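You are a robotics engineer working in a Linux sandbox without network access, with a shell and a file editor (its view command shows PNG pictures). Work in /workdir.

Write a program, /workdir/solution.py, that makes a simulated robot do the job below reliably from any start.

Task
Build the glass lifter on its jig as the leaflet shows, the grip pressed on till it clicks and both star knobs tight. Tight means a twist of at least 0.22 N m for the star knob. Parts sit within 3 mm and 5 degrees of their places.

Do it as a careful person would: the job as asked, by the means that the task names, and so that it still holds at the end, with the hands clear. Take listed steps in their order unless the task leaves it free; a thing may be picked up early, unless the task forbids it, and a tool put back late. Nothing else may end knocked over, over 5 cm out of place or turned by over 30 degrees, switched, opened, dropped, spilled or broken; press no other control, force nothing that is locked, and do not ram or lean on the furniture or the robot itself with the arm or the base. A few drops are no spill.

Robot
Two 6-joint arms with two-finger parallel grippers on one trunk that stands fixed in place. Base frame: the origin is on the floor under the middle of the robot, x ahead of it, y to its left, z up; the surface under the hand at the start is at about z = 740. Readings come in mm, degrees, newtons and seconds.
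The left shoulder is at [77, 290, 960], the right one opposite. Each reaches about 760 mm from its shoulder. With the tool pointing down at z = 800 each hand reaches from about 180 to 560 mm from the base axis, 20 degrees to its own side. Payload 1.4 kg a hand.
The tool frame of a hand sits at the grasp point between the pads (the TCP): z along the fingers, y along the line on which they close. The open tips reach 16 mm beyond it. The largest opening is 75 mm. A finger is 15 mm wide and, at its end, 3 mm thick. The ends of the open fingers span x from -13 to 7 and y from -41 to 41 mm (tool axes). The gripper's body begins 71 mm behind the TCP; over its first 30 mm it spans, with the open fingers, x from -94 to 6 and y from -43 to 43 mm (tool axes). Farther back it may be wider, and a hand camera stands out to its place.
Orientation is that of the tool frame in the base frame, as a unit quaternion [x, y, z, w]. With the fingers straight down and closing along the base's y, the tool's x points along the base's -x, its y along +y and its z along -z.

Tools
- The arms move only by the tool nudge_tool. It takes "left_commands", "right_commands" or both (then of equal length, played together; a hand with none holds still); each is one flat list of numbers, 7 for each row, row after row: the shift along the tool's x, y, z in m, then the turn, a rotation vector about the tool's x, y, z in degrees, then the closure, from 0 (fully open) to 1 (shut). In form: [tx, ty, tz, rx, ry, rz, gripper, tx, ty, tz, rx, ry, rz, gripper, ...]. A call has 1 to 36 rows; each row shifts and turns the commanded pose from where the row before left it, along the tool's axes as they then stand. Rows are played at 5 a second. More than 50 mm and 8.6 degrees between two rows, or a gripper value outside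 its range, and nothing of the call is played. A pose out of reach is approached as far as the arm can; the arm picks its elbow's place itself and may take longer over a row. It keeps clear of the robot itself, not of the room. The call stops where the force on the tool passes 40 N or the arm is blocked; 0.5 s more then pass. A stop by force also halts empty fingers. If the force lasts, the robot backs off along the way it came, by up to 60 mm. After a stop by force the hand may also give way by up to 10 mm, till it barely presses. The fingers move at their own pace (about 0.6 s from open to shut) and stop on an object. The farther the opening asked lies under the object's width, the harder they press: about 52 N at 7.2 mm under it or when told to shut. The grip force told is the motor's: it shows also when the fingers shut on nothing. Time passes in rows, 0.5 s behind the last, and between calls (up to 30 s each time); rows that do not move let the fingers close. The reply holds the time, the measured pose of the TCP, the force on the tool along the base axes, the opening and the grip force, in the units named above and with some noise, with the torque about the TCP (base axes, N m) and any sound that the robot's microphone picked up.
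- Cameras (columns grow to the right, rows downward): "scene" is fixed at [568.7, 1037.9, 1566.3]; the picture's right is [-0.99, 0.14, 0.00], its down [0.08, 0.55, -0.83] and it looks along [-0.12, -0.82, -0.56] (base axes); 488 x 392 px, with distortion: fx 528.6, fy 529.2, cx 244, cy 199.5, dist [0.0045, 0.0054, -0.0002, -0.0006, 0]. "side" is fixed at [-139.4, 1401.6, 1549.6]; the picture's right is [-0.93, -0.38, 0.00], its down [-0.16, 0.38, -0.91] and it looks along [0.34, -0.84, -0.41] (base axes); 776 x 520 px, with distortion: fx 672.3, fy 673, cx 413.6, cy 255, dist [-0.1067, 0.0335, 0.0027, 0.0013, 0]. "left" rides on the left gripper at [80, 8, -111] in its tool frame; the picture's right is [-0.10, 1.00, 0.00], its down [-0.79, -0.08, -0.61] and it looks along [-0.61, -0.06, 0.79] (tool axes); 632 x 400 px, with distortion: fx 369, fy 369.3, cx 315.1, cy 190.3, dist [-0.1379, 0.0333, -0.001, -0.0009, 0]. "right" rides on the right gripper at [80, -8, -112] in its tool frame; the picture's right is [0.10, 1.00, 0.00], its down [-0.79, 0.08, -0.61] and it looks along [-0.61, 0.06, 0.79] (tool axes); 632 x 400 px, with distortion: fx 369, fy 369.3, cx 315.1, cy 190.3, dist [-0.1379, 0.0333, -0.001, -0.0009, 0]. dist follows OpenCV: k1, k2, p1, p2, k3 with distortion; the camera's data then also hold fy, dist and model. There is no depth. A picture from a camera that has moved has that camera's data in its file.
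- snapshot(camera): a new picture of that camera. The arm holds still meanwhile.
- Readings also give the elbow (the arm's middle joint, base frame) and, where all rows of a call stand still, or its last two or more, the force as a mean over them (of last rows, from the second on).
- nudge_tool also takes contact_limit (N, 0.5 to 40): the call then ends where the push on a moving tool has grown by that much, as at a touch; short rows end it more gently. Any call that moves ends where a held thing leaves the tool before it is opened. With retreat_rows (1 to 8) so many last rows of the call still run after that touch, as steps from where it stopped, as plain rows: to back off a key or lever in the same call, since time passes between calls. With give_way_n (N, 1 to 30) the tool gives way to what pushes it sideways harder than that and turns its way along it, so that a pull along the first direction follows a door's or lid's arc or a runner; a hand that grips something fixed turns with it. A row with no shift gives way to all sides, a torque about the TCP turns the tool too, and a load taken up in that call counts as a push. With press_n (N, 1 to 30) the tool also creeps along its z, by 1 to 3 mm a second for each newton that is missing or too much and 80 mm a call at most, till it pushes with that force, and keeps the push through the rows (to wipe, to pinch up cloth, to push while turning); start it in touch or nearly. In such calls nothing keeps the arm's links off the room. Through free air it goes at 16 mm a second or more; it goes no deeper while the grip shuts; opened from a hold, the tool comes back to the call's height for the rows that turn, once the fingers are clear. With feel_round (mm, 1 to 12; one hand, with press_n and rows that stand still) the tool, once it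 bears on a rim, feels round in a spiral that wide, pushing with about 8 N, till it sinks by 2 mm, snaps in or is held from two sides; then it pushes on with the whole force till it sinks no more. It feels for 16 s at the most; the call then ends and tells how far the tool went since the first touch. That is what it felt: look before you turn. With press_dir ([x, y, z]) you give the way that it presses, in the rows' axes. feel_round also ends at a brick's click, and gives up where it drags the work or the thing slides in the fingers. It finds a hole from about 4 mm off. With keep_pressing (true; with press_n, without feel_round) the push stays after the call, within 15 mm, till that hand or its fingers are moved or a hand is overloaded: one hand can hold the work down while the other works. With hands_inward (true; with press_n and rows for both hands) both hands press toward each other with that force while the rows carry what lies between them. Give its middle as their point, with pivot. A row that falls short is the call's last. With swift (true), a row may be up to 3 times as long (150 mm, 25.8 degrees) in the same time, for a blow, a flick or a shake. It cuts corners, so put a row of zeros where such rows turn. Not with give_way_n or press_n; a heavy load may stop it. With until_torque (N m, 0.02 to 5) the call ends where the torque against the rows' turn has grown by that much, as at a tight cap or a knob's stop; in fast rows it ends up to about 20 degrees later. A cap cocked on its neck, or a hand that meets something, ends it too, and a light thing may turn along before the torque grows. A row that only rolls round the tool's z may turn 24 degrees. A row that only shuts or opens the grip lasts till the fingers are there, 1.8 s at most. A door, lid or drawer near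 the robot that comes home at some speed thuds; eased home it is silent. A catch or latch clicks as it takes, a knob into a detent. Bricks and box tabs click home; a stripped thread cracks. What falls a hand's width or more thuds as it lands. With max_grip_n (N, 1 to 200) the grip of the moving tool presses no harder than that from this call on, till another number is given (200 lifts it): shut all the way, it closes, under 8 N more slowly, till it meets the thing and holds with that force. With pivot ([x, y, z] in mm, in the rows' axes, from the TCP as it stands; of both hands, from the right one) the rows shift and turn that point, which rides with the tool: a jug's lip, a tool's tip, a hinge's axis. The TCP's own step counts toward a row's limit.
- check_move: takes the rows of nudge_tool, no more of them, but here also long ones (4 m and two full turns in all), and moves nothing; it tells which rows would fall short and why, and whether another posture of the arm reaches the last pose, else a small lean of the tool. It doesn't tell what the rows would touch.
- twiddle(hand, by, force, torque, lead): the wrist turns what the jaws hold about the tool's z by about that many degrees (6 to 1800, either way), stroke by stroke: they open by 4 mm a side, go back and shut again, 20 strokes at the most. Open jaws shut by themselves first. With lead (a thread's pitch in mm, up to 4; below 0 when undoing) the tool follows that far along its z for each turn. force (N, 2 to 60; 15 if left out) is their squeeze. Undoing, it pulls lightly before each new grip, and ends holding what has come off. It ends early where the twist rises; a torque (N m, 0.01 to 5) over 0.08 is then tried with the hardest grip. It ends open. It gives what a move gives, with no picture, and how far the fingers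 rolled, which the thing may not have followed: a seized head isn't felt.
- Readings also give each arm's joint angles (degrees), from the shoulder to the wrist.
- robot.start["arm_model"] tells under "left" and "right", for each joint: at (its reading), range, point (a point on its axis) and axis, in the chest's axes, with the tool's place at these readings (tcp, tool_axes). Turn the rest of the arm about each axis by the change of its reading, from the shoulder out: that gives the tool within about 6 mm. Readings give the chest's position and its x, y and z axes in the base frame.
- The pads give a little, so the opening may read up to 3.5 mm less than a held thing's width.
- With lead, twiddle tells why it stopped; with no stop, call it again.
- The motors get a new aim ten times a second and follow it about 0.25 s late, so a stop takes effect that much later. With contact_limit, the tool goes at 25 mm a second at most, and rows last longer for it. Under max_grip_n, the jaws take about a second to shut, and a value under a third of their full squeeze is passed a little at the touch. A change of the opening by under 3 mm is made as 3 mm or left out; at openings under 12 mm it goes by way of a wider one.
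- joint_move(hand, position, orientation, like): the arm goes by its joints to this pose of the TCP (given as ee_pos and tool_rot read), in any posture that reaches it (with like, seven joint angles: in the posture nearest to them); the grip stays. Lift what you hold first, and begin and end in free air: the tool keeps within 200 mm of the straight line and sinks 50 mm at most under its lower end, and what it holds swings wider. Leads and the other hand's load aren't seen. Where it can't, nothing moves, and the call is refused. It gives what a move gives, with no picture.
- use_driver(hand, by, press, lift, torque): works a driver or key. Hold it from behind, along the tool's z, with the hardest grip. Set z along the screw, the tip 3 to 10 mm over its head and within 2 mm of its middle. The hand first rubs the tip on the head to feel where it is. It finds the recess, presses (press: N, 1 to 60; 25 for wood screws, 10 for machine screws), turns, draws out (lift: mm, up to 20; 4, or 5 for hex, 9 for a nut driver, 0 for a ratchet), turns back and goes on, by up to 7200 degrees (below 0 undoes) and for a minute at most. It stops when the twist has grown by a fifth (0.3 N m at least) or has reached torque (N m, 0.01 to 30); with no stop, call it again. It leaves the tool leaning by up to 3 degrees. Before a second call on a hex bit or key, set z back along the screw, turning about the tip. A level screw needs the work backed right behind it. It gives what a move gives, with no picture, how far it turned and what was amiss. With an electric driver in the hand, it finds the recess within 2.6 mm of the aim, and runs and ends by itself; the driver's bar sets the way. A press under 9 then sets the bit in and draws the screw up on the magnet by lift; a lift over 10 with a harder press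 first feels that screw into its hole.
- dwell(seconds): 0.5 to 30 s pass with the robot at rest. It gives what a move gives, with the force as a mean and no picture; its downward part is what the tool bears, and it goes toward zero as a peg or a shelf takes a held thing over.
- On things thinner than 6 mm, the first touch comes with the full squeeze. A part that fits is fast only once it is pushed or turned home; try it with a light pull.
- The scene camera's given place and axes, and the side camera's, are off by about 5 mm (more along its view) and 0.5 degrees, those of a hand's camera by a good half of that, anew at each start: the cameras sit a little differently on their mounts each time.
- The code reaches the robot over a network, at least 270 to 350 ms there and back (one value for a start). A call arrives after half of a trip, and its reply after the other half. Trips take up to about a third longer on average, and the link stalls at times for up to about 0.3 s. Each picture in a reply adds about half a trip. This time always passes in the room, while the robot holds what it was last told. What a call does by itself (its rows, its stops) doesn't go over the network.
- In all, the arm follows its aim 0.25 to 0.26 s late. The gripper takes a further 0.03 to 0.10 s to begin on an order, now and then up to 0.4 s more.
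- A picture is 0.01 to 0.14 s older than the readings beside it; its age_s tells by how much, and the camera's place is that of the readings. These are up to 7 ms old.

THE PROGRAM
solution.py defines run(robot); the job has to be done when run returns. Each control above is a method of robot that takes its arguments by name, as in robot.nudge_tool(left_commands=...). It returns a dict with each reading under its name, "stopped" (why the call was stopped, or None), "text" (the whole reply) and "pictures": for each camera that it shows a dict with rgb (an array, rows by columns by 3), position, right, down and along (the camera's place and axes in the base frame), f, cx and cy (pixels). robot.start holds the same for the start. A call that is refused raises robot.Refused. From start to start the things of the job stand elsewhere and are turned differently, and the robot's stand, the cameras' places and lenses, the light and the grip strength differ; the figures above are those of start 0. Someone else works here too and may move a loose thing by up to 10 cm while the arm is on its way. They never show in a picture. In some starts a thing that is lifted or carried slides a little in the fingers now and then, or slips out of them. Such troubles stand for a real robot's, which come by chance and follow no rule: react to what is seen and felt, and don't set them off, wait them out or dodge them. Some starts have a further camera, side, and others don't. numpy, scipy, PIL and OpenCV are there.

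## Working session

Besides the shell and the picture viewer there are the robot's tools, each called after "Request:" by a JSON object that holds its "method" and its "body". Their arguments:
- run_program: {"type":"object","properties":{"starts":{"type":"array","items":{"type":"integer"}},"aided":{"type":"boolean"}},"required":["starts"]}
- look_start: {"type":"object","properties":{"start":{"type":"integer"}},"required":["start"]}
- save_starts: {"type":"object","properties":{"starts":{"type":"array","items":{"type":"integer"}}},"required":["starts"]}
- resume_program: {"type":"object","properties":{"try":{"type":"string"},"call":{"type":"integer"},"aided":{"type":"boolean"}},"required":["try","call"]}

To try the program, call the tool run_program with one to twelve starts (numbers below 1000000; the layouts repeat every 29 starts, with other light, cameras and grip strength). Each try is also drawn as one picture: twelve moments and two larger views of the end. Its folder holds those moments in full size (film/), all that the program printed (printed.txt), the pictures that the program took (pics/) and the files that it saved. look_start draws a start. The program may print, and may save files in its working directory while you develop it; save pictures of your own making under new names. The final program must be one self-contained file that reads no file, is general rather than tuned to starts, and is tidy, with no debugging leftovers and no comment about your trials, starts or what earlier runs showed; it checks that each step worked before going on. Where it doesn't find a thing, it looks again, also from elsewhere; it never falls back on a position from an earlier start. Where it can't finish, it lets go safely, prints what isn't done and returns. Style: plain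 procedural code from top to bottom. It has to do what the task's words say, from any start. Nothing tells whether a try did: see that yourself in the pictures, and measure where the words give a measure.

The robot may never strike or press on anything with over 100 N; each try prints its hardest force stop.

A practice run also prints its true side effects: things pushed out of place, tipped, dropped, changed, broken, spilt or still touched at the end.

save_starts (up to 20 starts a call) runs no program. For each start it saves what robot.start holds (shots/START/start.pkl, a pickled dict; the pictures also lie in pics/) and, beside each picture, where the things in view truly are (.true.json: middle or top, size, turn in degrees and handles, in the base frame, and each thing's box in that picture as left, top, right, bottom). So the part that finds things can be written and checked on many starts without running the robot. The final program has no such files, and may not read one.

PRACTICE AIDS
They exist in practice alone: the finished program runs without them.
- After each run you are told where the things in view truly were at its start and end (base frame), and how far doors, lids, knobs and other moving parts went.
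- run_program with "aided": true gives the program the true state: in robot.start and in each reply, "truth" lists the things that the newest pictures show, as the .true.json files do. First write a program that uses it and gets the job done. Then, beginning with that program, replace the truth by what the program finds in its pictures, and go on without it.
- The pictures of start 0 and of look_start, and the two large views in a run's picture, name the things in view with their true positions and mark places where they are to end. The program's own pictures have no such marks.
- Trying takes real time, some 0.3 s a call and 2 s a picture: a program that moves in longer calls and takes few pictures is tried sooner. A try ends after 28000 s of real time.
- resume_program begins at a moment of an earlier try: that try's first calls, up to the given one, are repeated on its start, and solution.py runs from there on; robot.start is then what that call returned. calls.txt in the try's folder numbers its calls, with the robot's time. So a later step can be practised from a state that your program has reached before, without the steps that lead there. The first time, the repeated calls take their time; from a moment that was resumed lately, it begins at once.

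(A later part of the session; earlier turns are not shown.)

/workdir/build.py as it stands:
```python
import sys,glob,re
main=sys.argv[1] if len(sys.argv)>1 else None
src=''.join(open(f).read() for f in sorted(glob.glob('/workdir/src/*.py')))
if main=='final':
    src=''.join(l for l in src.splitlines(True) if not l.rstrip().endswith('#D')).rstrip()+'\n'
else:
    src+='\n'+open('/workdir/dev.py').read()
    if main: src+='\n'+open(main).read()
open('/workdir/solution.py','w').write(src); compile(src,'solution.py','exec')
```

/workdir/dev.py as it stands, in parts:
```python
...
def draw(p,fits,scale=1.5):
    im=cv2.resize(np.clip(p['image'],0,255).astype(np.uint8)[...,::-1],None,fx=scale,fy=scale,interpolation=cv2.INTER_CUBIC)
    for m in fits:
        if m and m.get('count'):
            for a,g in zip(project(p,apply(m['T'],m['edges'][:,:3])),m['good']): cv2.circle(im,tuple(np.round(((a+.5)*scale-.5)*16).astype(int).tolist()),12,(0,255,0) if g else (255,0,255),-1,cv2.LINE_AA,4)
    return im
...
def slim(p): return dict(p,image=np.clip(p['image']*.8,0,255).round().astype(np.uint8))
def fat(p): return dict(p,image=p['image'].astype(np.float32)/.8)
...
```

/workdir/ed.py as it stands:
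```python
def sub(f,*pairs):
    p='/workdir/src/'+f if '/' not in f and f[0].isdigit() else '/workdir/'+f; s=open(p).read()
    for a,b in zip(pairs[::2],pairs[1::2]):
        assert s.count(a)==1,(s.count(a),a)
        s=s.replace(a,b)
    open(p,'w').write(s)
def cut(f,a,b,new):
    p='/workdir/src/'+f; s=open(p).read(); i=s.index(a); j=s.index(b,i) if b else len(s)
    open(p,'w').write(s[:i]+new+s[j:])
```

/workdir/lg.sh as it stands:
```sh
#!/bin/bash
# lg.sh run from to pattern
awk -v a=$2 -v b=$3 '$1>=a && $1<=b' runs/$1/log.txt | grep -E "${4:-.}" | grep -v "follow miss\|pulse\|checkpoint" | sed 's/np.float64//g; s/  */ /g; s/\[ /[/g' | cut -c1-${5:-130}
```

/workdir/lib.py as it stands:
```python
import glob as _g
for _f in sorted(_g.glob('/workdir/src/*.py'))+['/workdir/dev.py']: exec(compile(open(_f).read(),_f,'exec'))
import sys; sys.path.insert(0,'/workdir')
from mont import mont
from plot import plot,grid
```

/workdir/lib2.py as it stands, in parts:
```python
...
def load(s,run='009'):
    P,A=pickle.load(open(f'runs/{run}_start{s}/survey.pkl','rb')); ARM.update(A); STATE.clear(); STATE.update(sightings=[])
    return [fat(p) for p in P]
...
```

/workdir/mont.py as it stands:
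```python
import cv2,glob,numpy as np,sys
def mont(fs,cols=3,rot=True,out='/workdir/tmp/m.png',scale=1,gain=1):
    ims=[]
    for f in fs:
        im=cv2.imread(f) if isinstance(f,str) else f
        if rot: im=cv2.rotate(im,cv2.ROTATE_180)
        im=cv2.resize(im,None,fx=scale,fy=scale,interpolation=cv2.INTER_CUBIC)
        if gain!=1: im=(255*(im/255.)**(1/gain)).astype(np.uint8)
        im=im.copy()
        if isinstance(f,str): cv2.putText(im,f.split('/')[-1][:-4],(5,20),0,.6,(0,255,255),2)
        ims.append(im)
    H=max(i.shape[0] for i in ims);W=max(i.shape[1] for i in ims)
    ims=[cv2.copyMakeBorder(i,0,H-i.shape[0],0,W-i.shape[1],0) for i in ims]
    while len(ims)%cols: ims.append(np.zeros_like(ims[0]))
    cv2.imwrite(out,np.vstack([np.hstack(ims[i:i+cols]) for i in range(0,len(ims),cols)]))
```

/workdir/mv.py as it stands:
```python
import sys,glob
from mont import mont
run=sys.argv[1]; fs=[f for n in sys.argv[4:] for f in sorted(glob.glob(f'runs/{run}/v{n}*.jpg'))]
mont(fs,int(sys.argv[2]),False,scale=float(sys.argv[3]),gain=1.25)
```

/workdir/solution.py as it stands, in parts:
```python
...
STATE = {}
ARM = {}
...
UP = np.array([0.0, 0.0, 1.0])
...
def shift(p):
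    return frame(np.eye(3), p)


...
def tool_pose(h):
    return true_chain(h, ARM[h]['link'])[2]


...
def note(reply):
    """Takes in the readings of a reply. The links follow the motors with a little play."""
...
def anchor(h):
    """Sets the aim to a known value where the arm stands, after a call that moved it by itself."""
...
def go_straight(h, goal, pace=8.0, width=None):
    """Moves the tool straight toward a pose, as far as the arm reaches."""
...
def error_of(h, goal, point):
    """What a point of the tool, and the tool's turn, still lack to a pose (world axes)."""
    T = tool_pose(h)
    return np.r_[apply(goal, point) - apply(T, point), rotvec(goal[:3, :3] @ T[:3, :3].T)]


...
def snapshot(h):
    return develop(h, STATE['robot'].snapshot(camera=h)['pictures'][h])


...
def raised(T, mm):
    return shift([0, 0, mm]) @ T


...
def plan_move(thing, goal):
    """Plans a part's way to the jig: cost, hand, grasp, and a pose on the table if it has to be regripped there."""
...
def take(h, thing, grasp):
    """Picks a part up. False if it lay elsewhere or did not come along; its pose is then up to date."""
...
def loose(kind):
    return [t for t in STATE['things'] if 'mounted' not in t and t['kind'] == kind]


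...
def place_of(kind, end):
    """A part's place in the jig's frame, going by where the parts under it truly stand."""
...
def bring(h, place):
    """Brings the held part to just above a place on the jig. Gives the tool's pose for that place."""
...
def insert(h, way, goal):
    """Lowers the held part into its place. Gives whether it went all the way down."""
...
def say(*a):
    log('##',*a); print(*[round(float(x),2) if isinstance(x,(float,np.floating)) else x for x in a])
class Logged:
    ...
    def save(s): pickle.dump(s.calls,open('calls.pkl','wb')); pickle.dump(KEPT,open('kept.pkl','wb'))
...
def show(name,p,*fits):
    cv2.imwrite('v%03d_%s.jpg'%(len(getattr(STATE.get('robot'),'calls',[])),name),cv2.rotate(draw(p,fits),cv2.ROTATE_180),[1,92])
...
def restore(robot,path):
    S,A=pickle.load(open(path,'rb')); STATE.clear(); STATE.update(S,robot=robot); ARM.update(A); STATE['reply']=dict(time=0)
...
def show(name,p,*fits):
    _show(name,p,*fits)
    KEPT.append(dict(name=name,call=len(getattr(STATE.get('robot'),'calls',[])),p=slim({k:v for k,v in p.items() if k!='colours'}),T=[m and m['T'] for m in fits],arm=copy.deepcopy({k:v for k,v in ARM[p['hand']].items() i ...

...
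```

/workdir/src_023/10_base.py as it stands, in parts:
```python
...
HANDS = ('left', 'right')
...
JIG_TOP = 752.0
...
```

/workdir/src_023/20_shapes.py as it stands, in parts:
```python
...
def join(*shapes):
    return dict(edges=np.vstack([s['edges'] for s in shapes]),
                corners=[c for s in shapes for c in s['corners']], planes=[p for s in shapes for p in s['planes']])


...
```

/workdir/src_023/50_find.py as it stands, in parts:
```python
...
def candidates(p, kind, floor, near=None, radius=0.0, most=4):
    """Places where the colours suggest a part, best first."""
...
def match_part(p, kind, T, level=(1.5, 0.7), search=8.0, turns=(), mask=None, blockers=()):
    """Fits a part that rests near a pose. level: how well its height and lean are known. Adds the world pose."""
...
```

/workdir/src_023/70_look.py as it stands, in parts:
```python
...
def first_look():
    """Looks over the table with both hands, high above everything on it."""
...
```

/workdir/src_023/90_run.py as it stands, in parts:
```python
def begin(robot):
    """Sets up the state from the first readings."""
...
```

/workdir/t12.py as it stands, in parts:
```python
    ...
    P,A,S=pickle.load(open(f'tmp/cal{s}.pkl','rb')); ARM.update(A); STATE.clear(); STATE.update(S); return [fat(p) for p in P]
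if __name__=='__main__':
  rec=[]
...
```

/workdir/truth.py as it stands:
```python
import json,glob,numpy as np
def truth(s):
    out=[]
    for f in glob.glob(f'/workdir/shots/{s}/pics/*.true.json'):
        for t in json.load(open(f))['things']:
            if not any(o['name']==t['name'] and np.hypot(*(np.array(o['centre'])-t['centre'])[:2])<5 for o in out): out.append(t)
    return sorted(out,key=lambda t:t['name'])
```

View /workdir/tmp/m.png

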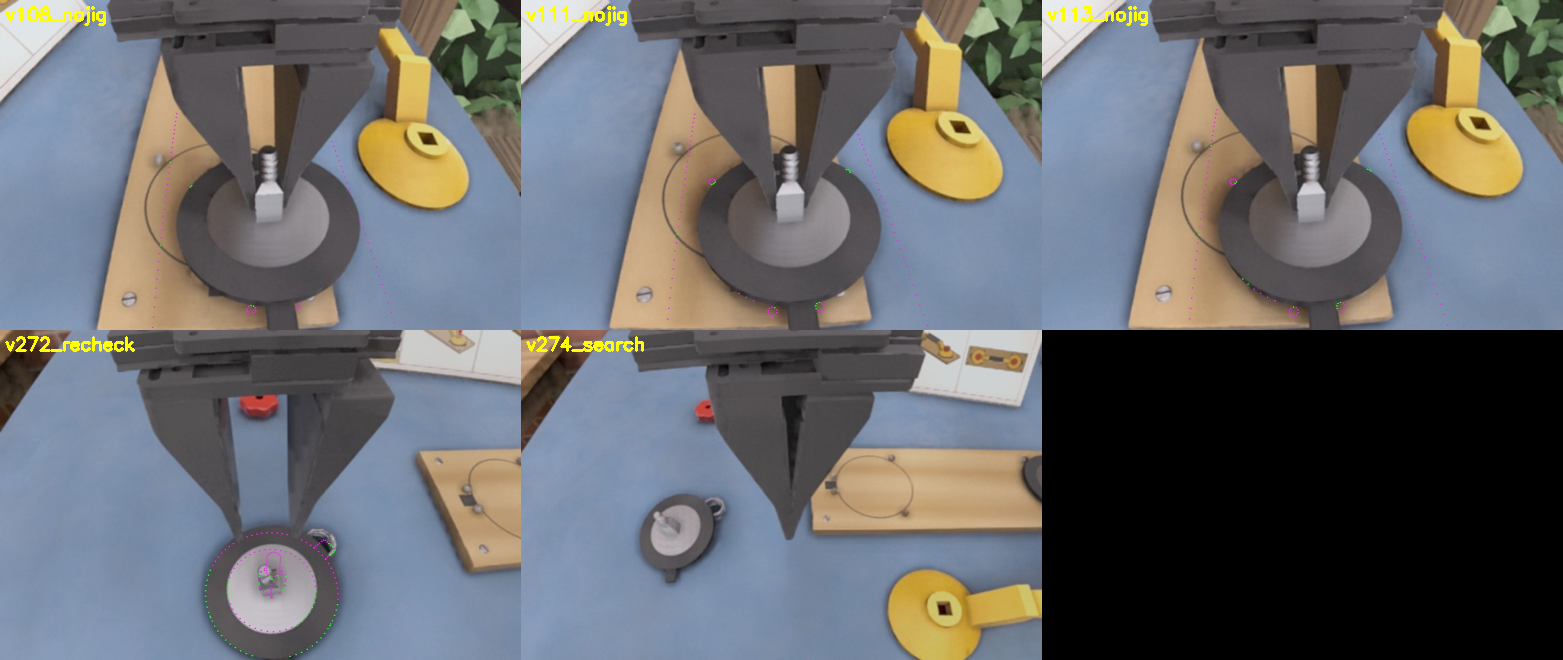

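```bash
cd /workdir && ./lg.sh 023_start45 0 84 "jig|mount|stock|plan|look|gather|recheck|placed|rake" 150 | head -50; cat t2[0-7].py | grep -n "def \|loadcal" | head; cat lib2.py
```

```text
 17 49.4 left mount [1.43 -1.16 1.02 -0. 0.14 0.02] [0.99 1. 0.97 1. 0.95 0.97 0.97]
 30 87.0 right mount [-2.18 0.35 7.78 0.09 -0.01 0.46] [0.94 1. 1. 1. 0.97 1. 0.99]
 30 87.0 jig left [533.33 -114.69 750.32] 0.58 172 0.8
 30 87.0 jig right [513.81 -123.19 742.92] 0.78 136 0.52
 30 87.0 jig left [227.18 388.22 754.24] 0.45 112 0.73
 30 87.0 jig left [512.61 -85.99 768.48] 0.97 197 0.51
 30 87.0 jig left [525.49 -120.04 764.18] 0.45 122 0.71
 30 87.0 jig left [531.25 -130.88 750.46] 0.46 140 0.95
 30 87.0 jig left [507.17 -98.81 773.61] 0.96 207 0.58
 30 87.0 jig right [189.96 -557.77 751.31] 0.1 32 0.82
 30 87.0 jig right [525.26 -97.5 749.58] 0.96 223 0.61
 30 87.0 jig right [520.15 -85.63 761.94] 0.92 252 0.83
 30 87.0 jig right [516.36 -78.94 760.65] 0.99 347 0.9
 30 87.0 jig right [520.4 -86.48 757.44] 0.93 295 0.87
 30 87.0 stock pad [(array([410., -371.]), (4.5)), (array([437., 348.]), (3.2)), (array([443., 317.]), np.float32(1.2))]
 30 87.0 stock spring [(array([519., 165.]), (2.6)), (array([335., -456.]), (2.3)), (array([472., 195.]), np.float32(1.8)), (array([507., 185.]), np.f
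 30 87.0 stock body [(array([330., -119.]), (1.8)), (array([359., -148.]), (0.5))]
 30 87.0 stock grip [(array([746., -376.]), (1.3))]
 30 87.0 stock knob [(array([655., -479.]), (2.3)), (array([690., 235.]), (0.7))]
 30 87.0 gather grip 690.91 inf inf None
 30 87.0 rake grip -3.92 right [-0.82 0.58 0. ] 160.0
 32 123.5 recheck failed grip 0.46 52
 34 132.1 gather grip 695.34 inf inf None
 34 132.1 plan pad -1 0.49 right 0.0 False
 36 138.1 right look pad [0.62 0.65 1.36 0.17 -0.04 0.23] 0.97 142
 38 141.8 right look pad [0.16 -0.48 2.78 -0.02 0.01 -0.16] 0.94 148
 50 173.0 right jig [0.43 -1.66 1.67 -0. -0.19 -0.14] 0.93 68
 53 178.7 right jig [1.79 -0.57 1.81 0.03 -0.28 -0.04] 1.0 84
 55 180.8 right jig [0.85 -0.58 1.53 0.06 -0.1 0. ] 0.99 83
 62 198.7 right jig [2.68 -0.24 0.25 0.07 -0.1 0.2 ] 0.95 100
 62 198.7 pad placed [0.2 0.3 1.2 -0.1 0.2 -1. ] 0.86 131
 62 198.7 plan pad 1 0.72 left 8.0 False
 65 209.5 left look pad [9.7 -3.27 -0.69 -0.86 2.89 -2.92] 0.93 135
 67 213.7 left look pad [12.04 -1.56 0.04 -1.07 5.22 2.44] 0.98 156
 67 213.7 plan pad 1 0.72 left 8.0 False
 69 217.1 left look pad [-3.4 0.85 1.66 0.24 -0.07 -0.13] 0.96 161
 71 220.5 left look pad [0.55 0.08 1.19 -0.04 -0.15 -0.01] 0.96 155
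 82 245.7 left jig [0.63 -4.12 0.44 -0.06 -0.08 -0.41] 0.08 6
3:def crop(k,j,half=50,s=4):
32:def variant(v):
36:    def rim(r,z,up):
61:def log(*a):
64:    P=loadcal(s); OUT_=[]
69:def px(X): X=np.atleast_2d(X); return np.c_[(560-X[:,1])*sc,(900-X[:,0])*sc].round().astype(np.int32)
89:    P=loadcal(s)
98:src=open('src/20_shapes.py').read(); a=src.index('def body_shape'); b=src.index('def grip_shape'); code=src[a:b]
99:def body(top,bot,w,c):
104:    P=loadcal(s); t=[t for t in STATE['things'] if t['kind']=='body'][0]
exec(open('lib.py').read())
from truth import truth
import os
LOGF.append(open('tmp/log.txt','w'))
def load(s,run='009'):
    P,A=pickle.load(open(f'runs/{run}_start{s}/survey.pkl','rb')); ARM.update(A); STATE.clear(); STATE.update(sightings=[])
    return [fat(p) for p in P]
NAME=dict(pad='suction pad',spring='coil spring',body='lifter body',grip='handle grip',knob='star knob')
def tparts(s,kind):
    out=[]
    for t in truth(s%29):
        if t['name']==NAME[kind]:
            c=np.array(t['centre'][:2]); 
            if kind=='pad': c=c-6.5*rz(t['yaw'])[:2,0]
            out.append((c,t['yaw']))
    return out
def loadcal(s):
    P,A,S=pickle.load(open(f'tmp/cal{s}.pkl','rb')); ARM.update(A); STATE.clear(); STATE.update(S); return [fat(p) for p in P]
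```

```bash
cd /workdir && grep -n "checkpoint" runs/023_start36/log.txt | tr '\n' ';' | cut -c1-700; echo; ./lg.sh 023_start36 0 900 "plan grip|gather grip|closed (2[6-9]|[0-5]\.)|held grip|pressed|grip placed|##" 105 | awk '{ if ($0 ~ /held grip/) { n=split($0,a,/[\[\] ]+/); if (a[7]^2+a[9]^2+a[11]^2>1) print } else print}' | grep -A200 "gather grip" | head -75
```

```text
36: 30   86.7 checkpoint survey;59: 47  160.0 checkpoint gather;78: 59  193.1 checkpoint slip59;131: 94  281.4 checkpoint pad0;214:146  393.0 checkpoint pad1;247:165  438.8 checkpoint spring0;291:191  500.7 checkpoint spring1;349:227  607.3 checkpoint body0;380:252  670.3 checkpoint slip252;405:272  713.0 checkpoint slip272;429:292  768.3 checkpoint slip292;611:392  987.8 checkpoint slip392;631:410 1026.7 checkpoint slip410;939:586 1426.7 checkpoint slip586;998:622 1508.5 checkpoint slip622;1200:733 1751.9 checkpoint slip733;1375:835 1965.3 checkpoint slip835;1436:877 2056.6 checkpoint slip877;

 30 86.7 gather grip 609.02 inf inf None
 39 141.3 gather grip 568.33 inf inf None
 47 160.0 gather grip 559.71 inf inf None
 59 193.1 ## slipped pad 0.0 [425.27 333.54 792.43] [449.57 310.64 824.3 ]
 64 204.9 ## found [438.06 319.65 738.09] 0.44
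 91 275.9 left pressed [1.58 0.36 1.14 -0.1 -0.11 0.11] [0.8, -1.5, 2.1]
126 354.8 right pressed [-4.61 2.09 -5.07 0.7 1.14 0.2 ] [-1.1, 0.3, 1.0]
143 387.6 right pressed [0.54 0.01 -0.6 -0.1 0.09 0.2 ] [1.1, 0.6, 2.4]
162 433.3 right pressed [1.76 1.02 0.41 0.37 -0.51 -0.19] [-0.1, -0.3, 1.5]
188 494.9 left pressed [0.53 -0.65 0.07 -0.02 -0.26 -0.04] [-0.6, 0.8, -0.3]
223 596.1 right pressed [-1.5 0.63 -3.37 0.15 0.17 0.09] [-1.2, 0.8, 2.5]
227 607.3 plan grip 0 inf None None False
239 637.6 plan grip 0 4.3 right 20.0 False
248 662.1 right closed 28.5 error [0.67 0.08 0.23 -0.03 0.43 -0.02] after [0.83 -0.39 -0.04 0.05 0.45 0.0
250 665.0 right held grip 28.5 [0.14 0.18 2.19 0.47 0.08 0.2 ] 1.0 48
252 670.3 ## slipped grip 0.0 [532.34 -336.86 789.6 ] [515.13 -318.72 818.84]
257 681.6 ## found [510.58 -347.02 738.67] 0.15
257 681.6 plan grip 0 4.42 right 20.0 False
268 705.7 right closed 28.5 error [-0.12 0.12 0.62 -0.28 -0.62 -0.02] after [-0.12 0.2 0.68 -0.29 -0.61 -
270 708.5 right held grip 28.5 [0.02 0.09 2.18 0.05 -0.08 -0.2 ] 1.0 50
272 713.0 ## slipped grip 0.0 [512.63 -321.96 791.04] [502.92 -311.67 820.81]
277 726.6 ## found [478.75 -321.23 739.24] 0.29
277 726.6 plan grip 0 4.24 right 20.0 False
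287 751.9 right closed 28.1 error [0.17 0.12 -0.04 -0.26 -0.3 -0.29] after [0.07 -0.13 -0.29 -0.22 -0.33 
289 754.7 right held grip 28.1 [2.21 -0.02 2.51 0.15 -1.49 -0.03] 0.75 44
292 768.3 right held grip 27.9 [-2.36 0.34 7.8 -0.45 0.82 -0.42] 0.84 52
292 768.3 ## slipped grip 27.9 [559.37 -83.26 859.29] [559.37 -83.26 859.29]
295 772.4 ## awry [-1.97 0.37 13.2 -0.3 4.7 -0.58] 0.88
301 789.3 plan grip 0 4.06 right 20.0 False
309 805.4 right closed 28.1 error [-0.24 0.35 -0.18 0.22 0.02 0.15] after [-0.06 0.47 -0.23 0.18 0.08 0.1
311 808.2 right held grip 28.1 [-0.01 0.19 1.52 0.18 -0.81 0.15] 0.96 47
327 844.6 right pressed [-0.11 -3.31 -8.68 -1.41 0.38 -0.38] [2.5, 0.7, 4.8]
341 876.3 right pressed [-0.24 -0.93 -8.52 -0.72 0.32 -0.17] [-2.3, 0.2, 1.7]
357 911.5 right pressed [0.21 -1.42 -10.17 -1.31 -0.02 -0.15] [-2.6, -0.3, 2.6]
375 950.2 right pressed [-0.94 -0.66 -13.8 -1.1 0.3 -0.08] [0.4, 1.1, 3.1]
389 982.7 right pressed [-0.79 -4.02 -8.98 -1.3 0.24 -0.44] [-1.0, 0.1, 2.3]
392 987.8 right held grip 28.2 [-3.9 0.12 2.62 -0.79 0.86 -0.57] 0.98 51
392 987.8 ## slipped grip 28.2 [560.25 -95.87 858.27] [560.25 -95.87 858.27]
395 991.9 ## awry [-4.84 0.47 5.16 -0.47 -0.94 -0.45] 0.98
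401 1008.9 plan grip 0 4.06 right 20.0 False
408 1023.6 right closed 28.3 error [-0.58 0.26 -0.14 0.16 0.14 -0.2 ] after [-0.55 0.28 -0.14 0.16 0.15 -
410 1026.7 ## slipped grip 0.0 [422.5 -122.69 766.59] [424.47 -121.86 795.54]
416 1045.8 ## found [413.22 -107.95 742.52] 0.59
416 1045.8 plan grip 0 4.06 right 20.0 False
428 1077.9 right closed 28.1 error [-0.27 1.51 -1.08 -0.11 -0.41 -0.3 ] after [-0.25 1.49 -1.08 -0.1 -0.4
430 1080.7 right held grip 28.1 [1.36 0.17 1.73 0.11 0.1 -0.09] 0.98 47
444 1115.7 right pressed [-0.54 -2.06 -7.47 -0.7 0.13 0.17] [0.8, 0.0, 2.3]
460 1151.4 right pressed [1.54 -2.2 -7.56 -0.87 -0.24 -0.15] [-0.9, -1.4, 3.0]
478 1190.7 right pressed [0.61 -2.85 -8.18 -1.61 -0.16 -0.14] [0.2, 0.7, 4.3]
492 1224.8 right pressed [-2.33 -2.62 -13.54 -1.3 0.43 -0.03] [-3.3, -0.8, 2.0]
512 1265.5 right pressed [1.36 -2.83 -5.71 -1.09 -0.33 0.13] [-0.6, -0.6, 2.5]
531 1305.4 right pressed [-0.15 -2.04 -6.65 -0.43 -0.11 -0.12] [-3.4, -0.4, 2.1]
549 1344.7 right pressed [-0.33 -3.49 -9.37 -1.99 0.04 -0.31] [-0.2, -0.2, 2.8]
566 1383.2 right pressed [-1.36 -4.24 -9.35 -1.89 0.4 -0.01] [1.3, 0.1, 4.9]
573 1403.1 plan grip 0 4.06 right 20.0 False
584 1423.2 right closed 28.1 error [0.06 0.59 -1.83 -0.34 -0.32 0.02] after [0.05 0.63 -1.86 -0.35 -0.33 
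586 1426.7 ## slipped grip 0.4 [425.02 -123.99 768.74] [428.61 -123.03 801.39]
591 1436.5 ## found [408.98 -117.4 740.19] 0.41
591 1436.5 plan grip 0 4.08 right 20.0 False
601 1458.9 right closed 28.3 error [0.47 -0.54 0.68 0.09 0.06 -0.32] after [0.45 -0.44 0.61 0.07 0.05 -0.
603 1461.7 right held grip 28.3 [1.31 0.14 1.49 -0.22 -0.44 -0.08] 0.98 49
616 1494.8 right pressed [-0.3 -4.7 -9.13 -1.59 0.47 -0.19] [-0.2, 0.4, 2.1]
619 1500.6 right held grip 28.3 [-3.27 0.22 3.23 -0.68 -1.05 -0.82] 0.94 48
622 1508.5 ## slipped grip 28.3 [559.63 -90.23 842.04] [559.63 -90.23 842.04]
625 1512.6 ## awry [-3.11 0.28 5.57 -1.43 -0.82 -1.09] 0.94
631 1529.5 plan grip 0 4.06 right 20.0 False
641 1548.2 right closed 28.1 error [0.22 -0.04 0.09 0.22 -0.15 -0.12] after [0.22 -0.08 0.11 0.23 -0.15 -
643 1551.2 right held grip 28.1 [0.97 0.2 2.25 -0.02 -0.37 0.21] 0.96 48
659 1587.6 right pressed [0.27 -2.4 -8.33 -0.78 0.18 0.17] [0.8, 0.1, 2.7]
680 1630.8 right pressed [-0.82 -1.63 -14.11 -1.32 0.36 0.14] [-1.8, -0.8, 2.9]
694 1664.6 right pressed [-0.97 -0.88 -8.72 -1.31 0.12 0.29] [1.5, 0.2, 4.4]
711 1703.2 right pressed [-1.66 -3.83 -14.26 -2.02 0.48 -0.05] [-1.9, -0.7, 3.4]
727 1738.8 right pressed [1.06 -3.43 -8.31 -1.39 -0.16 -0.05] [-0.3, 0.2, 2.8]
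733 1751.9 right held grip 28.2 [-3.08 0.38 2.5 -0.36 -0.46 -0.69] 0.96 50
733 1751.9 ## slipped grip 28.2 [561.81 -93.56 840.36] [561.81 -93.56 840.36]
```

```bash
cd /workdir && ./lg.sh 023_start36 309 345 "jig|work|bring|held|insert|pressed|turn" 110 | head -50; rm -f tmp/m.png; python mv.py 023_start36 3 0.55 250_held 252_slip 292_held 31[2-9]_jig 32?_jig 410_slip
```

```text
311 808.2 right held grip 28.1 [-0.01 0.19 1.52 0.18 -0.81 0.15] 0.96 47
311 808.2 right best turn 1.05
313 814.1 right held grip 28.1 [-0.09 -0.02 0.01 -0. -0.2 0.03] 0.9 44
313 814.1 right jig [2.02 -3. 2.37 -0.03 -0.05 0.1 ] 0.93 98
313 814.1 right work [0.28 -0.1 0. 0. -0. -0.03] 0.74 43
313 814.1 right bring 0 [6. 2.86 -13.75 0.67 -0.07 -0.64]
316 820.3 right held grip 28.1 [-0.01 -0.01 0.09 -0. -0.13 0.04] 0.96 47
316 820.3 right jig [-0.12 -3.35 2.74 0.09 0. -0.18] 0.96 109
316 820.3 right work [-0.03 -0.03 -0. 0. -0. -0.01] 0.77 54
316 820.3 right bring 1 [0.08 -1.92 -2.22 0.16 0.1 -0.11]
318 822.5 right held grip 28.1 [-0.02 0.01 0.07 -0.01 -0.14 0.04] 0.94 45
318 822.5 right jig [0.76 -3.35 3.16 0.17 -0.02 -0.21] 1.0 101
318 822.5 right work [0.14 -0.02 -0. 0. 0. -0.01] 0.88 47
318 822.5 right bring 2 [-0.13 1.12 0.07 1.08 0.56 -0.46]
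322 827.7 right held grip 28.1 [-0.03 -0.04 0.06 0. -0.13 0.02] 0.94 45
322 827.7 right jig [0.19 -3.58 2.43 0.15 0.09 -0.1 ] 0.97 100
322 827.7 right work [0.11 -0.02 -0. 0. 0. -0.01] 0.77 45
322 827.7 right bring 3 [-0.16 -0.5 -1.26 0.68 0.34 -0.11]
323 831.6 right insert [-0.36 -1.97 -3.9 -0.4 0.3 -0.38] [-0.1, -0.7, 0.9]
324 834.7 right insert [0.01 -7.24 -2.61 -0.53 0.66 -0.79] [0.5, 1.3, -0.3]
325 839.7 right insert [-2.12 -5.14 -6.34 -1.56 0.56 -0.25] [-2.5, 1.1, 0.5]
326 842.8 right insert [-0.59 -3.67 -8.75 -1.5 0.38 -0.39] [-0.8, -1.1, 3.1]
327 844.6 right pressed [-0.11 -3.31 -8.68 -1.41 0.38 -0.38] [2.5, 0.7, 4.8]
328 847.9 right best turn 1.01
330 849.9 right held grip 28.1 [-0.03 0.03 0.05 -0.01 -0.12 0.03] 0.96 46
330 849.9 right jig [-0.08 -2.35 1.49 0.27 0.02 -0.03] 0.95 97
330 849.9 right work [-0.01 -0.05 0. 0. 0. -0.01] 0.81 44
330 849.9 right bring 0 [3.4 0.66 -10.61 0.17 -0.17 -0.04]
333 856.1 right held grip 28.1 [-0.01 0.01 0.06 0.01 -0.09 -0.01] 0.96 46
333 856.1 right jig [1.54 -2.32 2.8 0.19 0.16 0.03] 0.94 90
333 856.1 right work [0.3 -0.09 0. 0. 0. -0.02] 0.83 39
333 856.1 right bring 1 [-1.13 1.59 -3.18 -0.19 0.33 -0.04]
336 859.7 right held grip 28.1 [0. 0.01 0.06 0.01 -0.06 -0.03] 0.96 46
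336 859.7 right jig [1.3 -2.4 2.97 0.11 0.07 0.12] 0.92 95
336 859.7 right work [0.26 -0.05 0. 0. 0. -0.01] 0.69 42
336 859.7 right bring 2 [-0.01 -0.14 -2.98 -0.61 -0.12 0.1 ]
337 863.7 right insert [0.53 0.48 -3.21 -0.2 -0.16 -0.07] [0.3, 0.5, 1.3]
338 866.5 right insert [1.75 -5.55 -1.59 -0.19 0.1 -0.66] [1.3, 1.1, 1.4]
339 871.5 right insert [-0.21 -3.65 -5.18 -0.89 0.36 -0.23] [-2.5, 0.5, -0.1]
340 874.4 right insert [-0.13 -1.39 -8.88 -0.88 0.33 -0.25] [-1.9, 0.4, 2.5]
341 876.3 right pressed [-0.24 -0.93 -8.52 -0.72 0.32 -0.17] [-2.3, 0.2, 1.7]
342 879.6 right best turn 1.02
344 881.6 right held grip 28.1 [-0.04 0.01 0.01 -0. -0.08 0.01] 0.94 45
344 881.6 right jig [-0.66 -2.85 1.74 0.29 0.03 -0.07] 0.94 98
344 881.6 right work [-0.2 -0.04 0. -0. 0. -0. ] 0.79 46
344 881.6 right bring 0 [3.65 1.61 -12.78 0.17 -0.01 -0.17]
```

View /workdir/tmp/m.png

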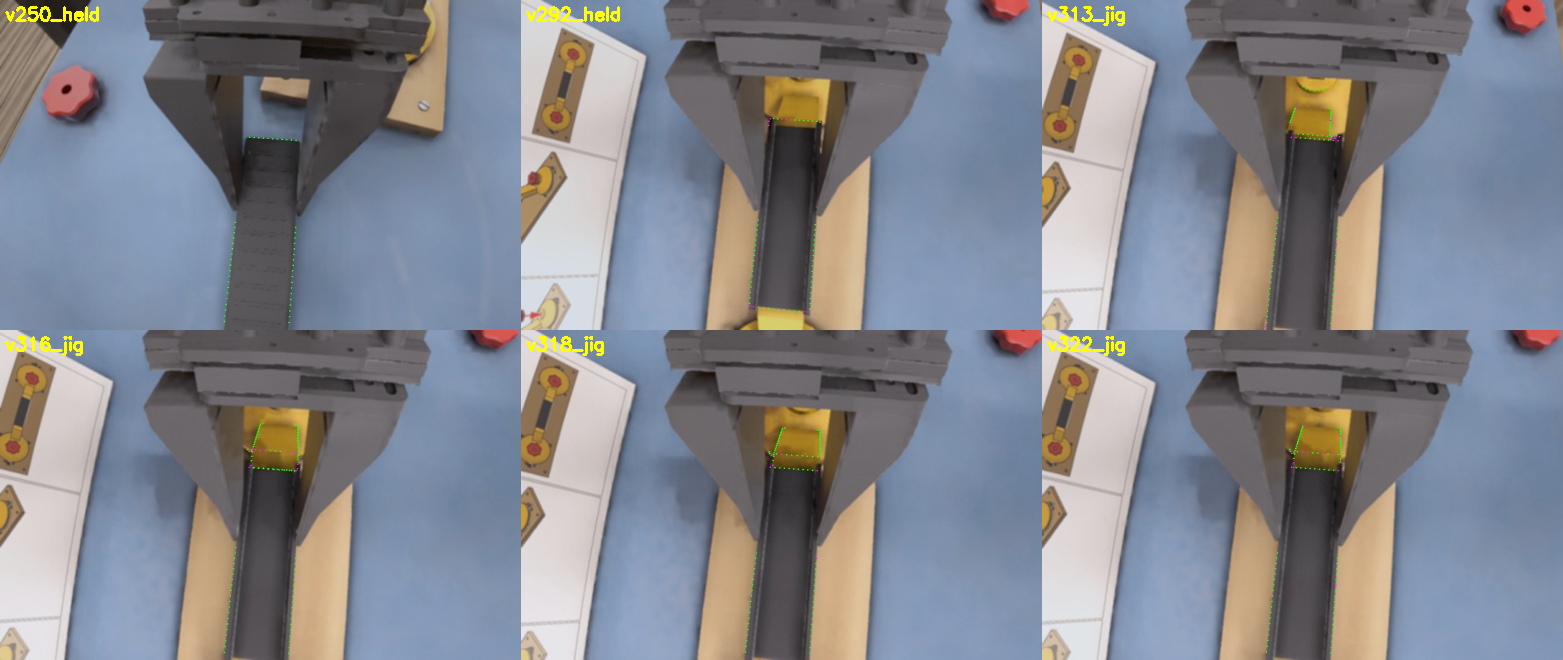

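```bash
cd /workdir && grep -h "checkpoint clicked" runs/023_start38/log.txt runs/023_start44/log.txt runs/023_start29/log.txt; grep -l feel_round runs/*/solution.py | head; cat > m_t.py <<'EOF'
def run(robot):
    robot=Logged(robot)
    restore(robot,'/workdir/runs/023_start38/cp_clicked.pkl')
    try:
        note(robot.start)
        thing=min(loose('knob'),key=distance_out); end=int(np.sign(thing['pose'][1,3]-STATE['jig'][1,3]))
        place=place_of('knob',end)
        for _ in range(4):
            cost,h,grasp,stop=plan_move(thing,STATE['jig']@place)
            if take(h,thing,grasp): break
        arm=ARM[h]
        for off in [(0,0),(2.5,0),(0,-2.5),(-2.5,2.5),(0,0)]:
            pl=shift([*off,0])@place
            goal=bring(h,pl); insert(h,[pl],goal)
            e0=error_of(h,goal,arm['in hand'][:3,3]); t0=STATE['reply']['time']
            r=note(robot.nudge_tool(**{h+'_commands':[0,0,0,0,0,0,1.0]*3},press_n=4,feel_round=5,press_dir=(tool_pose(h)[:3,:3].T@-UP).tolist()))
            say(off,e0.round(1),error_of(h,goal,arm['in hand'][:3,3]).round(1),r['time']-t0,r['stopped'],[l for l in r['text'].split('\n') if not l.startswith(('left','right','time','chest','picture','taken'))])
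            show('felt',snapshot(h))
            arm['press']=0.0; anchor(h)
            go_straight(h,raised(goal,28),5)
    except Exception: say(traceback.format_exc()[-700:])
    robot.save()
EOF
python build.py m_t.py && echo built
```

```text
189  491.0 checkpoint clicked
198  499.7 checkpoint clicked
228  574.1 checkpoint clicked
built
```

Request:
{"method": "resume_program", "body": {"try": "023_start38", "call": 189}}

```text
start 38: the program ran to its end; ended at 781 s after 119 calls; force stops 0; side effects: lift knob0 is still touched; picture: runs/024_start38/film.png
truly, at the start (base frame, mm): suction pad middle [558.0, 255.0, 763.0], turned -26.0 degrees; coil spring middle [389.0, 149.0, 747.0], turned 81.0 degrees; suction pad middle [264.0, -448.0, 763.0], turned -58.0 degrees; coil spring middle [413.0, -381.0, 747.0], turned -139.0 degrees; lifter body middle [270.0, -148.0, 766.0], turned -91.0 degrees; handle grip middle [473.0, -313.0, 747.0], turned -100.0 degrees; star knob middle [338.0, 234.0, 749.0], turned -109.0 degrees; star knob middle [505.0, -439.0, 749.0], turned -92.0 degrees; leaflet middle [611.0, -129.0, 873.0], turned -91.0 degrees
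truly, at the end (base frame, mm): suction pad middle [404.0, 49.0, 804.0], turned 90.0 degrees; coil spring middle [404.0, 44.0, 794.0], turned 84.0 degrees; suction pad middle [405.0, -204.0, 775.0], turned -89.0 degrees; lifter body middle [405.0, -79.0, 804.0], turned -90.0 degrees; handle grip middle [405.0, -81.0, 824.0], turned -90.0 degrees; star knob middle [404.0, 43.0, 830.0], turned -131.0 degrees; star knob middle [505.0, -439.0, 749.0], turned -92.0 degrees; leaflet middle [611.0, -129.0, 873.0], turned -91.0 degrees
(0, 0) [-0.3  0.4 -1.5  0.1 -0.1 -0. ] [-0.8  1.7 -0.1 -0.3 -0.1  0. ] 17.5 None ['the left tool went since the first touch: [1.0, -0.5, 0.1]']
(2.5, 0) [ 0.2  1.7 -1.8  0.1  0.   0.3] [-0.1 -0.6 -1.1  2.3  0.8 -0.1] 18.4 None ['the left tool went since the first touch: [0.8, 1.6, 0.9]']
(0, -2.5) [ 2.4  0.6 -6.9  0.2 -0.1  0.2] [ 0.8  1.1 -2.3 -0.1 -0.5  0.1] 18.4 None ['the left tool went since the first touch: [1.9, -0.8, 1.0]']
(-2.5, 2.5) [ 0.5 -1.3 -4.2  0.2 -0.  -0.2] [-2.4 -1.7  1.8 -0.3 -0.3  0.4] 17.1 None ['the left tool went since the first touch: [2.9, 1.4, -5.5]']
(0, 0) [ 1.4  0.7  0.  -0.  -0.3  0.1] [ 0.4 -2.3  1.6  0.4 -0.7 -0.1] 17.9 None ['the left tool went since the first touch: [0.2, 0.9, 0.5]']
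```

```bash
cd /workdir && ./lg.sh 024_start38 0 200 "work|pressed|insert" 110 | head -50; rm -f tmp/m.png; ls runs/024_start38/*.jpg | xargs -n1 basename | grep -E "felt|jig" | tr '\n' ' '
```

```text
 12 522.3 left work [-0.04 0.1 -0.07 0.01 0. -0.02] 0.74 321
 15 528.3 left work [0.48 0.25 0.03 0.01 -0.01 0.17] 0.49 194
 19 533.6 left work [-0.14 0.1 -0.03 0.01 0. 0.09] 0.58 225
 20 537.5 left insert [-0.43 0.33 -1.75 0.15 -0.15 -0.04] [1.6, -1.8, 2.1]
 21 539.3 left pressed [-0.27 0.39 -1.53 0.11 -0.15 -0. ] [0.5, -0.2, 2.1]
 27 563.7 left work [0.22 -0.04 -0.02 0.01 -0.03 0.08] 0.68 280
 30 569.8 left work [0.18 -0.06 0.01 0.01 -0.01 0.08] 0.58 224
 33 573.8 left work [0.24 -0.06 0.01 0.01 -0.02 0.14] 0.58 217
 34 577.6 left insert [-0.01 1.86 -2.11 0.15 0.04 0.29] [0.4, -1.2, 2.4]
 35 579.5 left pressed [0.16 1.75 -1.78 0.13 0.01 0.28] [-0.3, -0.1, 1.0]
 41 605.6 left work [0.28 0.03 -0.02 0.01 -0.02 0.03] 0.72 299
 44 613.2 left work [0.25 0.05 0.03 0.01 -0. 0.09] 0.57 223
 51 622.9 left work [0.29 0.05 0.03 0.01 0. 0.12] 0.61 239
 58 632.6 left work [0.3 0.04 0.04 0.01 0. 0.15] 0.61 233
 65 642.6 left work [0.19 0.02 0.02 0.01 -0. 0.06] 0.6 226
 66 646.4 left insert [2.35 0.6 -7.05 0.18 -0.11 0.21] [-1.1, 1.0, 3.1]
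 67 648.3 left pressed [2.4 0.57 -6.9 0.17 -0.13 0.21] [-1.6, -0.2, 0.1]
 76 680.2 left work [-0.26 -0.01 -0. 0.01 -0.02 -0.02] 0.56 263
 83 690.3 left work [0.37 -0.05 -0.01 0. -0.01 0.07] 0.44 209
 90 700.1 left work [-0.29 -0.04 -0.02 -0.01 -0.03 -0.07] 0.4 173
 97 710.0 left work [-0.25 -0.12 -0.02 -0. -0.02 -0.27] 0.39 173
 98 714.1 left insert [0.44 -1.22 -4.39 0.18 -0.01 -0.27] [-0.3, 1.3, 2.6]
 99 716.0 left pressed [0.47 -1.33 -4.2 0.16 -0.03 -0.18] [0.5, -0.2, 1.4]
108 746.2 left work [0.47 0.09 0.07 -0. -0. 0.07] 0.5 240
111 750.2 left work [1.26 -0.39 0.03 0.01 -0. -0.3 ] 0.29 152
114 756.8 left insert [1.61 0.54 -0.11 -0.07 -0.37 0.11] [-0.4, -0.3, -0.7]
115 758.6 left pressed [1.35 0.74 0.01 -0.02 -0.31 0.11] [0.1, 0.0, -0.4]
v012_jig.jpg v015_jig.jpg v019_jig.jpg v023_felt.jpg v027_jig.jpg v030_jig.jpg v033_jig.jpg v037_felt.jpg v041_jig.jpg v044_jig.jpg v051_jig.jpg v058_jig.jpg v065_jig.jpg v069_felt.jpg v073_nojig.jpg v076_jig.jpg v083_jig.jpg v090_jig.jpg v097_jig.jpg v101_felt.jpg v105_nojig.jpg v108_jig.jpg v111_jig.jpg v113_nojig.jpg v117_felt.jpg 
```

```bash
cd /workdir && rm -f tmp/m.png; python mv.py 024_start38 3 0.55 015_jig 041_jig 065_jig 069_felt 073_nojig 076_jig && echo ok; ./lg.sh 024_start38 41 75 "bring|held" 110
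```

```text
ok
 41 605.6 left held knob 39.7 [-0.61 -0.07 -0.07 0.13 3.74 2.26] 0.94 92
 41 605.6 left bring 0 [0.6 0.06 -24. -1.03 -4.19 2.3 ]
 44 613.2 left held knob 39.7 [0. 0.01 0. -0. -0.02 0.02] 0.94 92
 44 613.2 left bring 1 [1.89 -1.02 0.15 -0.17 0.2 -0.31]
 51 622.9 left held knob 39.7 [-0.01 0. -0. -0. -0.02 0.02] 0.94 93
 51 622.9 left bring 2 [1.29 -0.98 -0.17 -0.12 0.28 0.25]
 58 632.6 left held knob 39.7 [0. 0.01 0.01 -0. -0.01 0.01] 0.93 90
 58 632.6 left bring 3 [1.21 -0.44 -0.29 -0.08 0.33 0.17]
 65 642.6 left held knob 39.7 [-0. 0.01 0. -0. -0.01 0.01] 0.94 91
 65 642.6 left bring 4 [0.96 -0.27 -0.46 -0.12 0.34 0.19]
 73 674.6 left held knob 39.7 [-0.27 -0. -0.09 0.01 0.25 -0. ] 0.9 89
 73 674.6 left bring 0 [-0.39 -4.21 -15.07 -1.38 -0.15 -0.7 ]
```

View /workdir/tmp/m.png

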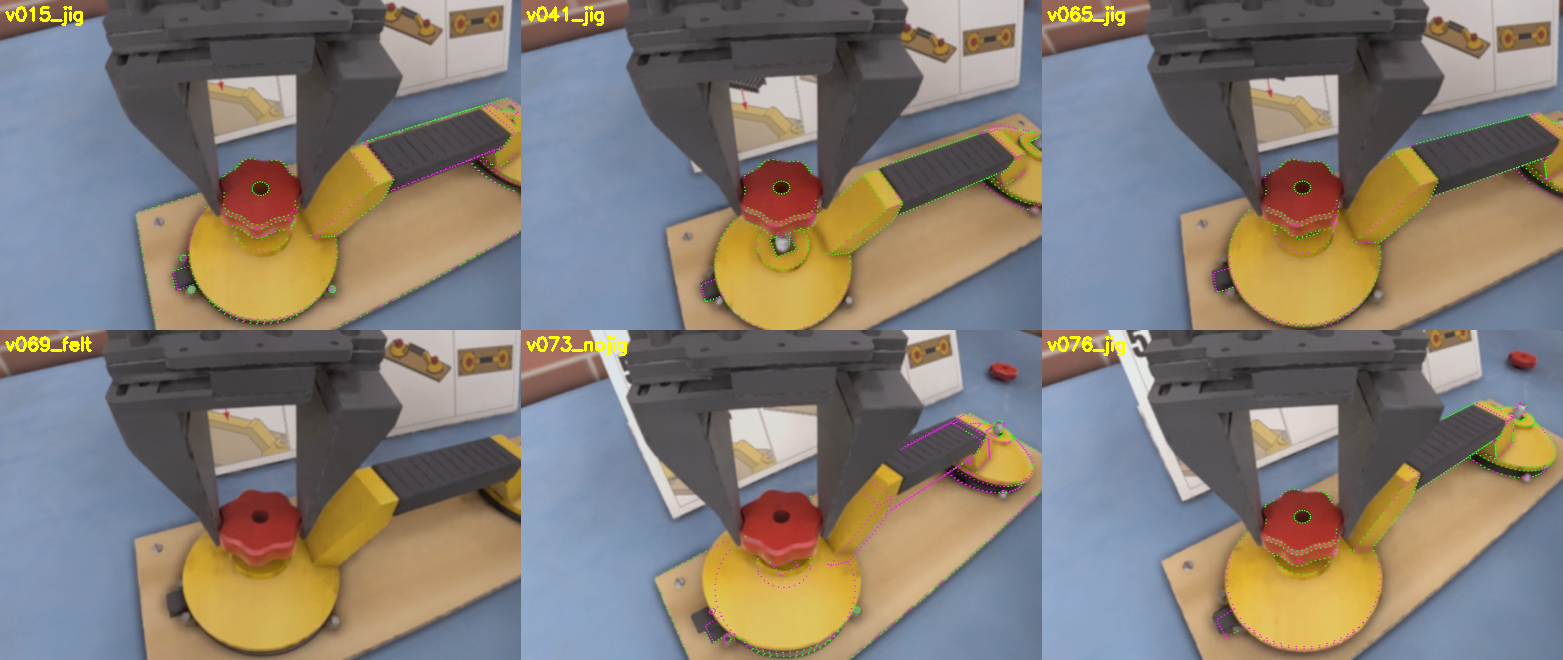

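```bash
cd /workdir && ls runs/023_start45/pics | head -12; ls runs/023_start45/pics | wc -l; cat runs/023_start45/pics/$(ls runs/023_start45/pics | grep json | sed -n 6p) | head -c 900; echo; head -8 runs/023_start45/calls.txt | cut -c1-150; cat lib.py; ls shots | tr '\n' ' '; cat truth.py
```

```text
000_left.json
000_left.png
000_right.json
000_right.png
000_scene.json
000_scene.png
000_side.json
000_side.png
008_left.json
008_left.png
011_left.json
011_left.png
146
{"position": [380.3, 511.5, 1070.4], "right": [0.9953, -0.0946, 0.0204], "down": [-0.0875, -0.7895, 0.6075], "along": [-0.0413, -0.6065, -0.7941], "f": 369.0, "cx": 315.1, "cy": 190.3, "fy": 369.3, "dist": [-0.1379, 0.0333, -0.001, -0.0009, 0], "model": "radial", "age_s": 0.017}
1 0.9 s joint_move
2 2.0 s joint_move
3 6.5 s nudge_tool
4 10.0 s nudge_tool
5 15.0 s nudge_tool
6 15.3 s snapshot
7 23.7 s nudge_tool
8 24.0 s snapshot
import glob as _g
for _f in sorted(_g.glob('/workdir/src/*.py'))+['/workdir/dev.py']: exec(compile(open(_f).read(),_f,'exec'))
import sys; sys.path.insert(0,'/workdir')
from mont import mont
from plot import plot,grid
0 1 10 11 12 13 14 15 16 17 18 19 2 3 4 5 6 7 8 9 import json,glob,numpy as np
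def truth(s):
    out=[]
    for f in glob.glob(f'/workdir/shots/{s}/pics/*.true.json'):
        for t in json.load(open(f))['things']:
            if not any(o['name']==t['name'] and np.hypot(*(np.array(o['centre'])-t['centre'])[:2])<5 for o in out): out.append(t)
    return sorted(out,key=lambda t:t['name'])
```

Request:
{"method": "save_starts", "body": {"starts": [29,31,32,33,34,35,36,37,38,39,40,41,42,43,44,45,46,47,48,59]}}

```text
shots/29: start.pkl, pics/000_scene.true.json, pics/000_right.true.json, pics/000_left.true.json, pics/000_side.true.json
shots/31: start.pkl, pics/000_scene.true.json, pics/000_right.true.json, pics/000_left.true.json, pics/000_side.true.json
shots/32: start.pkl, pics/000_scene.true.json, pics/000_right.true.json, pics/000_left.true.json, pics/000_side.true.json
shots/33: start.pkl, pics/000_scene.true.json, pics/000_right.true.json, pics/000_left.true.json, pics/000_side.true.json
shots/34: start.pkl, pics/000_scene.true.json, pics/000_right.true.json, pics/000_left.true.json, pics/000_side.true.json
shots/35: start.pkl, pics/000_scene.true.json, pics/000_right.true.json, pics/000_left.true.json, pics/000_side.true.json
shots/36: start.pkl, pics/000_scene.true.json, pics/000_right.true.json, pics/000_left.true.json, pics/000_side.true.json
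shots/37: start.pkl, pics/000_scene.true.json, pics/000_right.true.json, pics/000_left.true.json, pics/000_side.true.json
shots/38: start.pkl, pics/000_scene.true.json, pics/000_right.true.json, pics/000_left.true.json, pics/000_side.true.json
shots/39: start.pkl, pics/000_scene.true.json, pics/000_right.true.json, pics/000_left.true.json, pics/000_side.true.json
shots/40: start.pkl, pics/000_scene.true.json, pics/000_right.true.json, pics/000_left.true.json, pics/000_side.true.json
shots/41: start.pkl, pics/000_scene.true.json, pics/000_right.true.json, pics/000_left.true.json, pics/000_side.true.json
shots/42: start.pkl, pics/000_scene.true.json, pics/000_right.true.json, pics/000_left.true.json, pics/000_side.true.json
shots/43: start.pkl, pics/000_scene.true.json, pics/000_right.true.json, pics/000_left.true.json, pics/000_side.true.json
shots/44: start.pkl, pics/000_scene.true.json, pics/000_right.true.json, pics/000_left.true.json, pics/000_side.true.json
shots/45: start.pkl, pics/000_scene.true.json, pics/000_right.true.json, pics/000_left.true.json, pics/000_side.true.json
shots/46: start.pkl, pics/000_scene.true.json, pics/000_right.true.json, pics/000_left.true.json, pics/000_side.true.json
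shots/47: start.pkl, pics/000_scene.true.json, pics/000_right.true.json, pics/000_left.true.json, pics/000_side.true.json
shots/48: start.pkl, pics/000_scene.true.json, pics/000_right.true.json, pics/000_left.true.json, pics/000_side.true.json
shots/59: start.pkl, pics/000_scene.true.json, pics/000_right.true.json, pics/000_left.true.json, pics/000_side.true.json
```

```bash
cd /workdir && ls runs/023_start45/pics | sed -n 9,44p | tr '\n' ' '; grep -n snapshot runs/023_start45/calls.txt | head -14 | cut -d: -f1 | tr '\n' ' '; cat > replay.py <<'EOF'
exec(open('/workdir/lib2.py').read())
import json
from PIL import Image
class Replay:
    """Feeds the recorded replies of a run."""
    class Refused(Exception): pass
    def __init__(s,run):
        s.dir=f'/workdir/runs/{run}'; st=int(run.split('start')[1])
        s.start=pickle.load(open(f'/workdir/shots/{st}/start.pkl','rb'))
        s.rec=pickle.load(open(s.dir+'/calls.pkl','rb')); s.calls=[]
    def pic(s,k,h):
        f=f'{s.dir}/pics/{k:03d}_{h}'
        d=json.load(open(f+'.json')); d['rgb']=np.array(Image.open(f+'.png').convert('RGB')); return d
    def __getattr__(s,n):
        def call(**k):
            name,kw,r,_=s.rec[len(s.calls)]; assert name==n,(name,n,len(s.calls)); s.calls.append(n); r=dict(r)
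            if n=='snapshot': r['pictures']={k['camera']:s.pic(len(s.calls)+OFF,k['camera'])}
            return r
        return call
OFF=0
def show(*a): pass
def checkpoint(*a): pass
EOF
```

```text
008_left.json 008_left.png 011_left.json 011_left.png 014_left.json 014_left.png 017_left.json 017_left.png 019_left.json 019_left.png 022_left.json 022_left.png 026_right.json 026_right.png 029_right.json 029_right.png 032_right.json 032_right.png 035_right.json 035_right.png 037_right.json 037_right.png 040_right.json 040_right.png 045_right.json 045_right.png 048_right.json 048_right.png 050_right.json 050_right.png 053_right.json 053_right.png 064_right.json 064_right.png 068_right.json 068_right.png 6 8 10 12 14 16 19 21 23 25 27 29 32 34 
```

```bash
cd /workdir && grep -c snapshot runs/023_start45/calls.txt; python - <<'EOF'
import sys; sys.path.insert(0,'/workdir')
from ed import *
sub('replay.py',"""        f=f'{s.dir}/pics/{k:03d}_{h}'
""","""        f=s.files[s.calls.count('snapshot')-1][:-4]; assert f.endswith(h)
""","s.calls=[]\n","s.calls=[]\n        s.files=[f for f in sorted(_g.glob(s.dir+'/pics/*.png'),key=lambda f:int(f.split('/')[-1].split('_')[0])) if '/000_' not in f]\n")
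EOF
cat > t40.py <<'EOF'
exec(open('replay.py').read())
runs=sorted(set(d.split('/')[1] for d in _g.glob('runs/02[23]_start*')),key=lambda r:(int(r.split('start')[1]),r))
seen=set()
for run in runs:
    s=int(run.split('start')[1])
    if s in seen: continue
    seen.add(s); ARM.clear(); begin(Replay(run)); P=first_look()
    pickle.dump(([slim(p) for p in P],{h:dict(ARM[h],lens=dict(ARM[h]['lens'],image=None)) for h in HANDS}),open(f'tmp/first{s}.pkl','wb')); print(s,end=' ',flush=True)
EOF
time python t40.py
```

```text
69
29 31 32 33 34 35 36 37 38 39 40 41 42 43 44 45 46 47 48 59 
real	0m21.814s
user	0m20.660s
sys	0m0.805s
```

```bash
cd /workdir && cat > t41.py <<'EOF'
exec(open('replay.py').read())
def first(s):
    P,A=pickle.load(open(f'tmp/first{s}.pkl','rb')); ARM.clear(); ARM.update(A); STATE.clear(); STATE.update(sightings=[],things=[]); return [fat(p) for p in P]
if __name__=='__main__':
    P=first(45); ims=[]
    for p in P:
        if p['hand']!='left': continue
        ms=[match_part(p,'jig',T,(20,4),20) for T,_ in candidates(p,'jig',JIG_TOP,most=1)]
        im=cv2.rotate(draw(p,ms,0.8),cv2.ROTATE_180); cv2.putText(im,' '.join('%.2f %.2f'%(m['score'],m['share']) for m in ms),(5,16),0,.5,(0,255,255),1); ims.append(im)
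    mont(ims,3,False,gain=1.25)
EOF
rm -f tmp/m.png; python t41.py && echo ok
```

```text
ok
```

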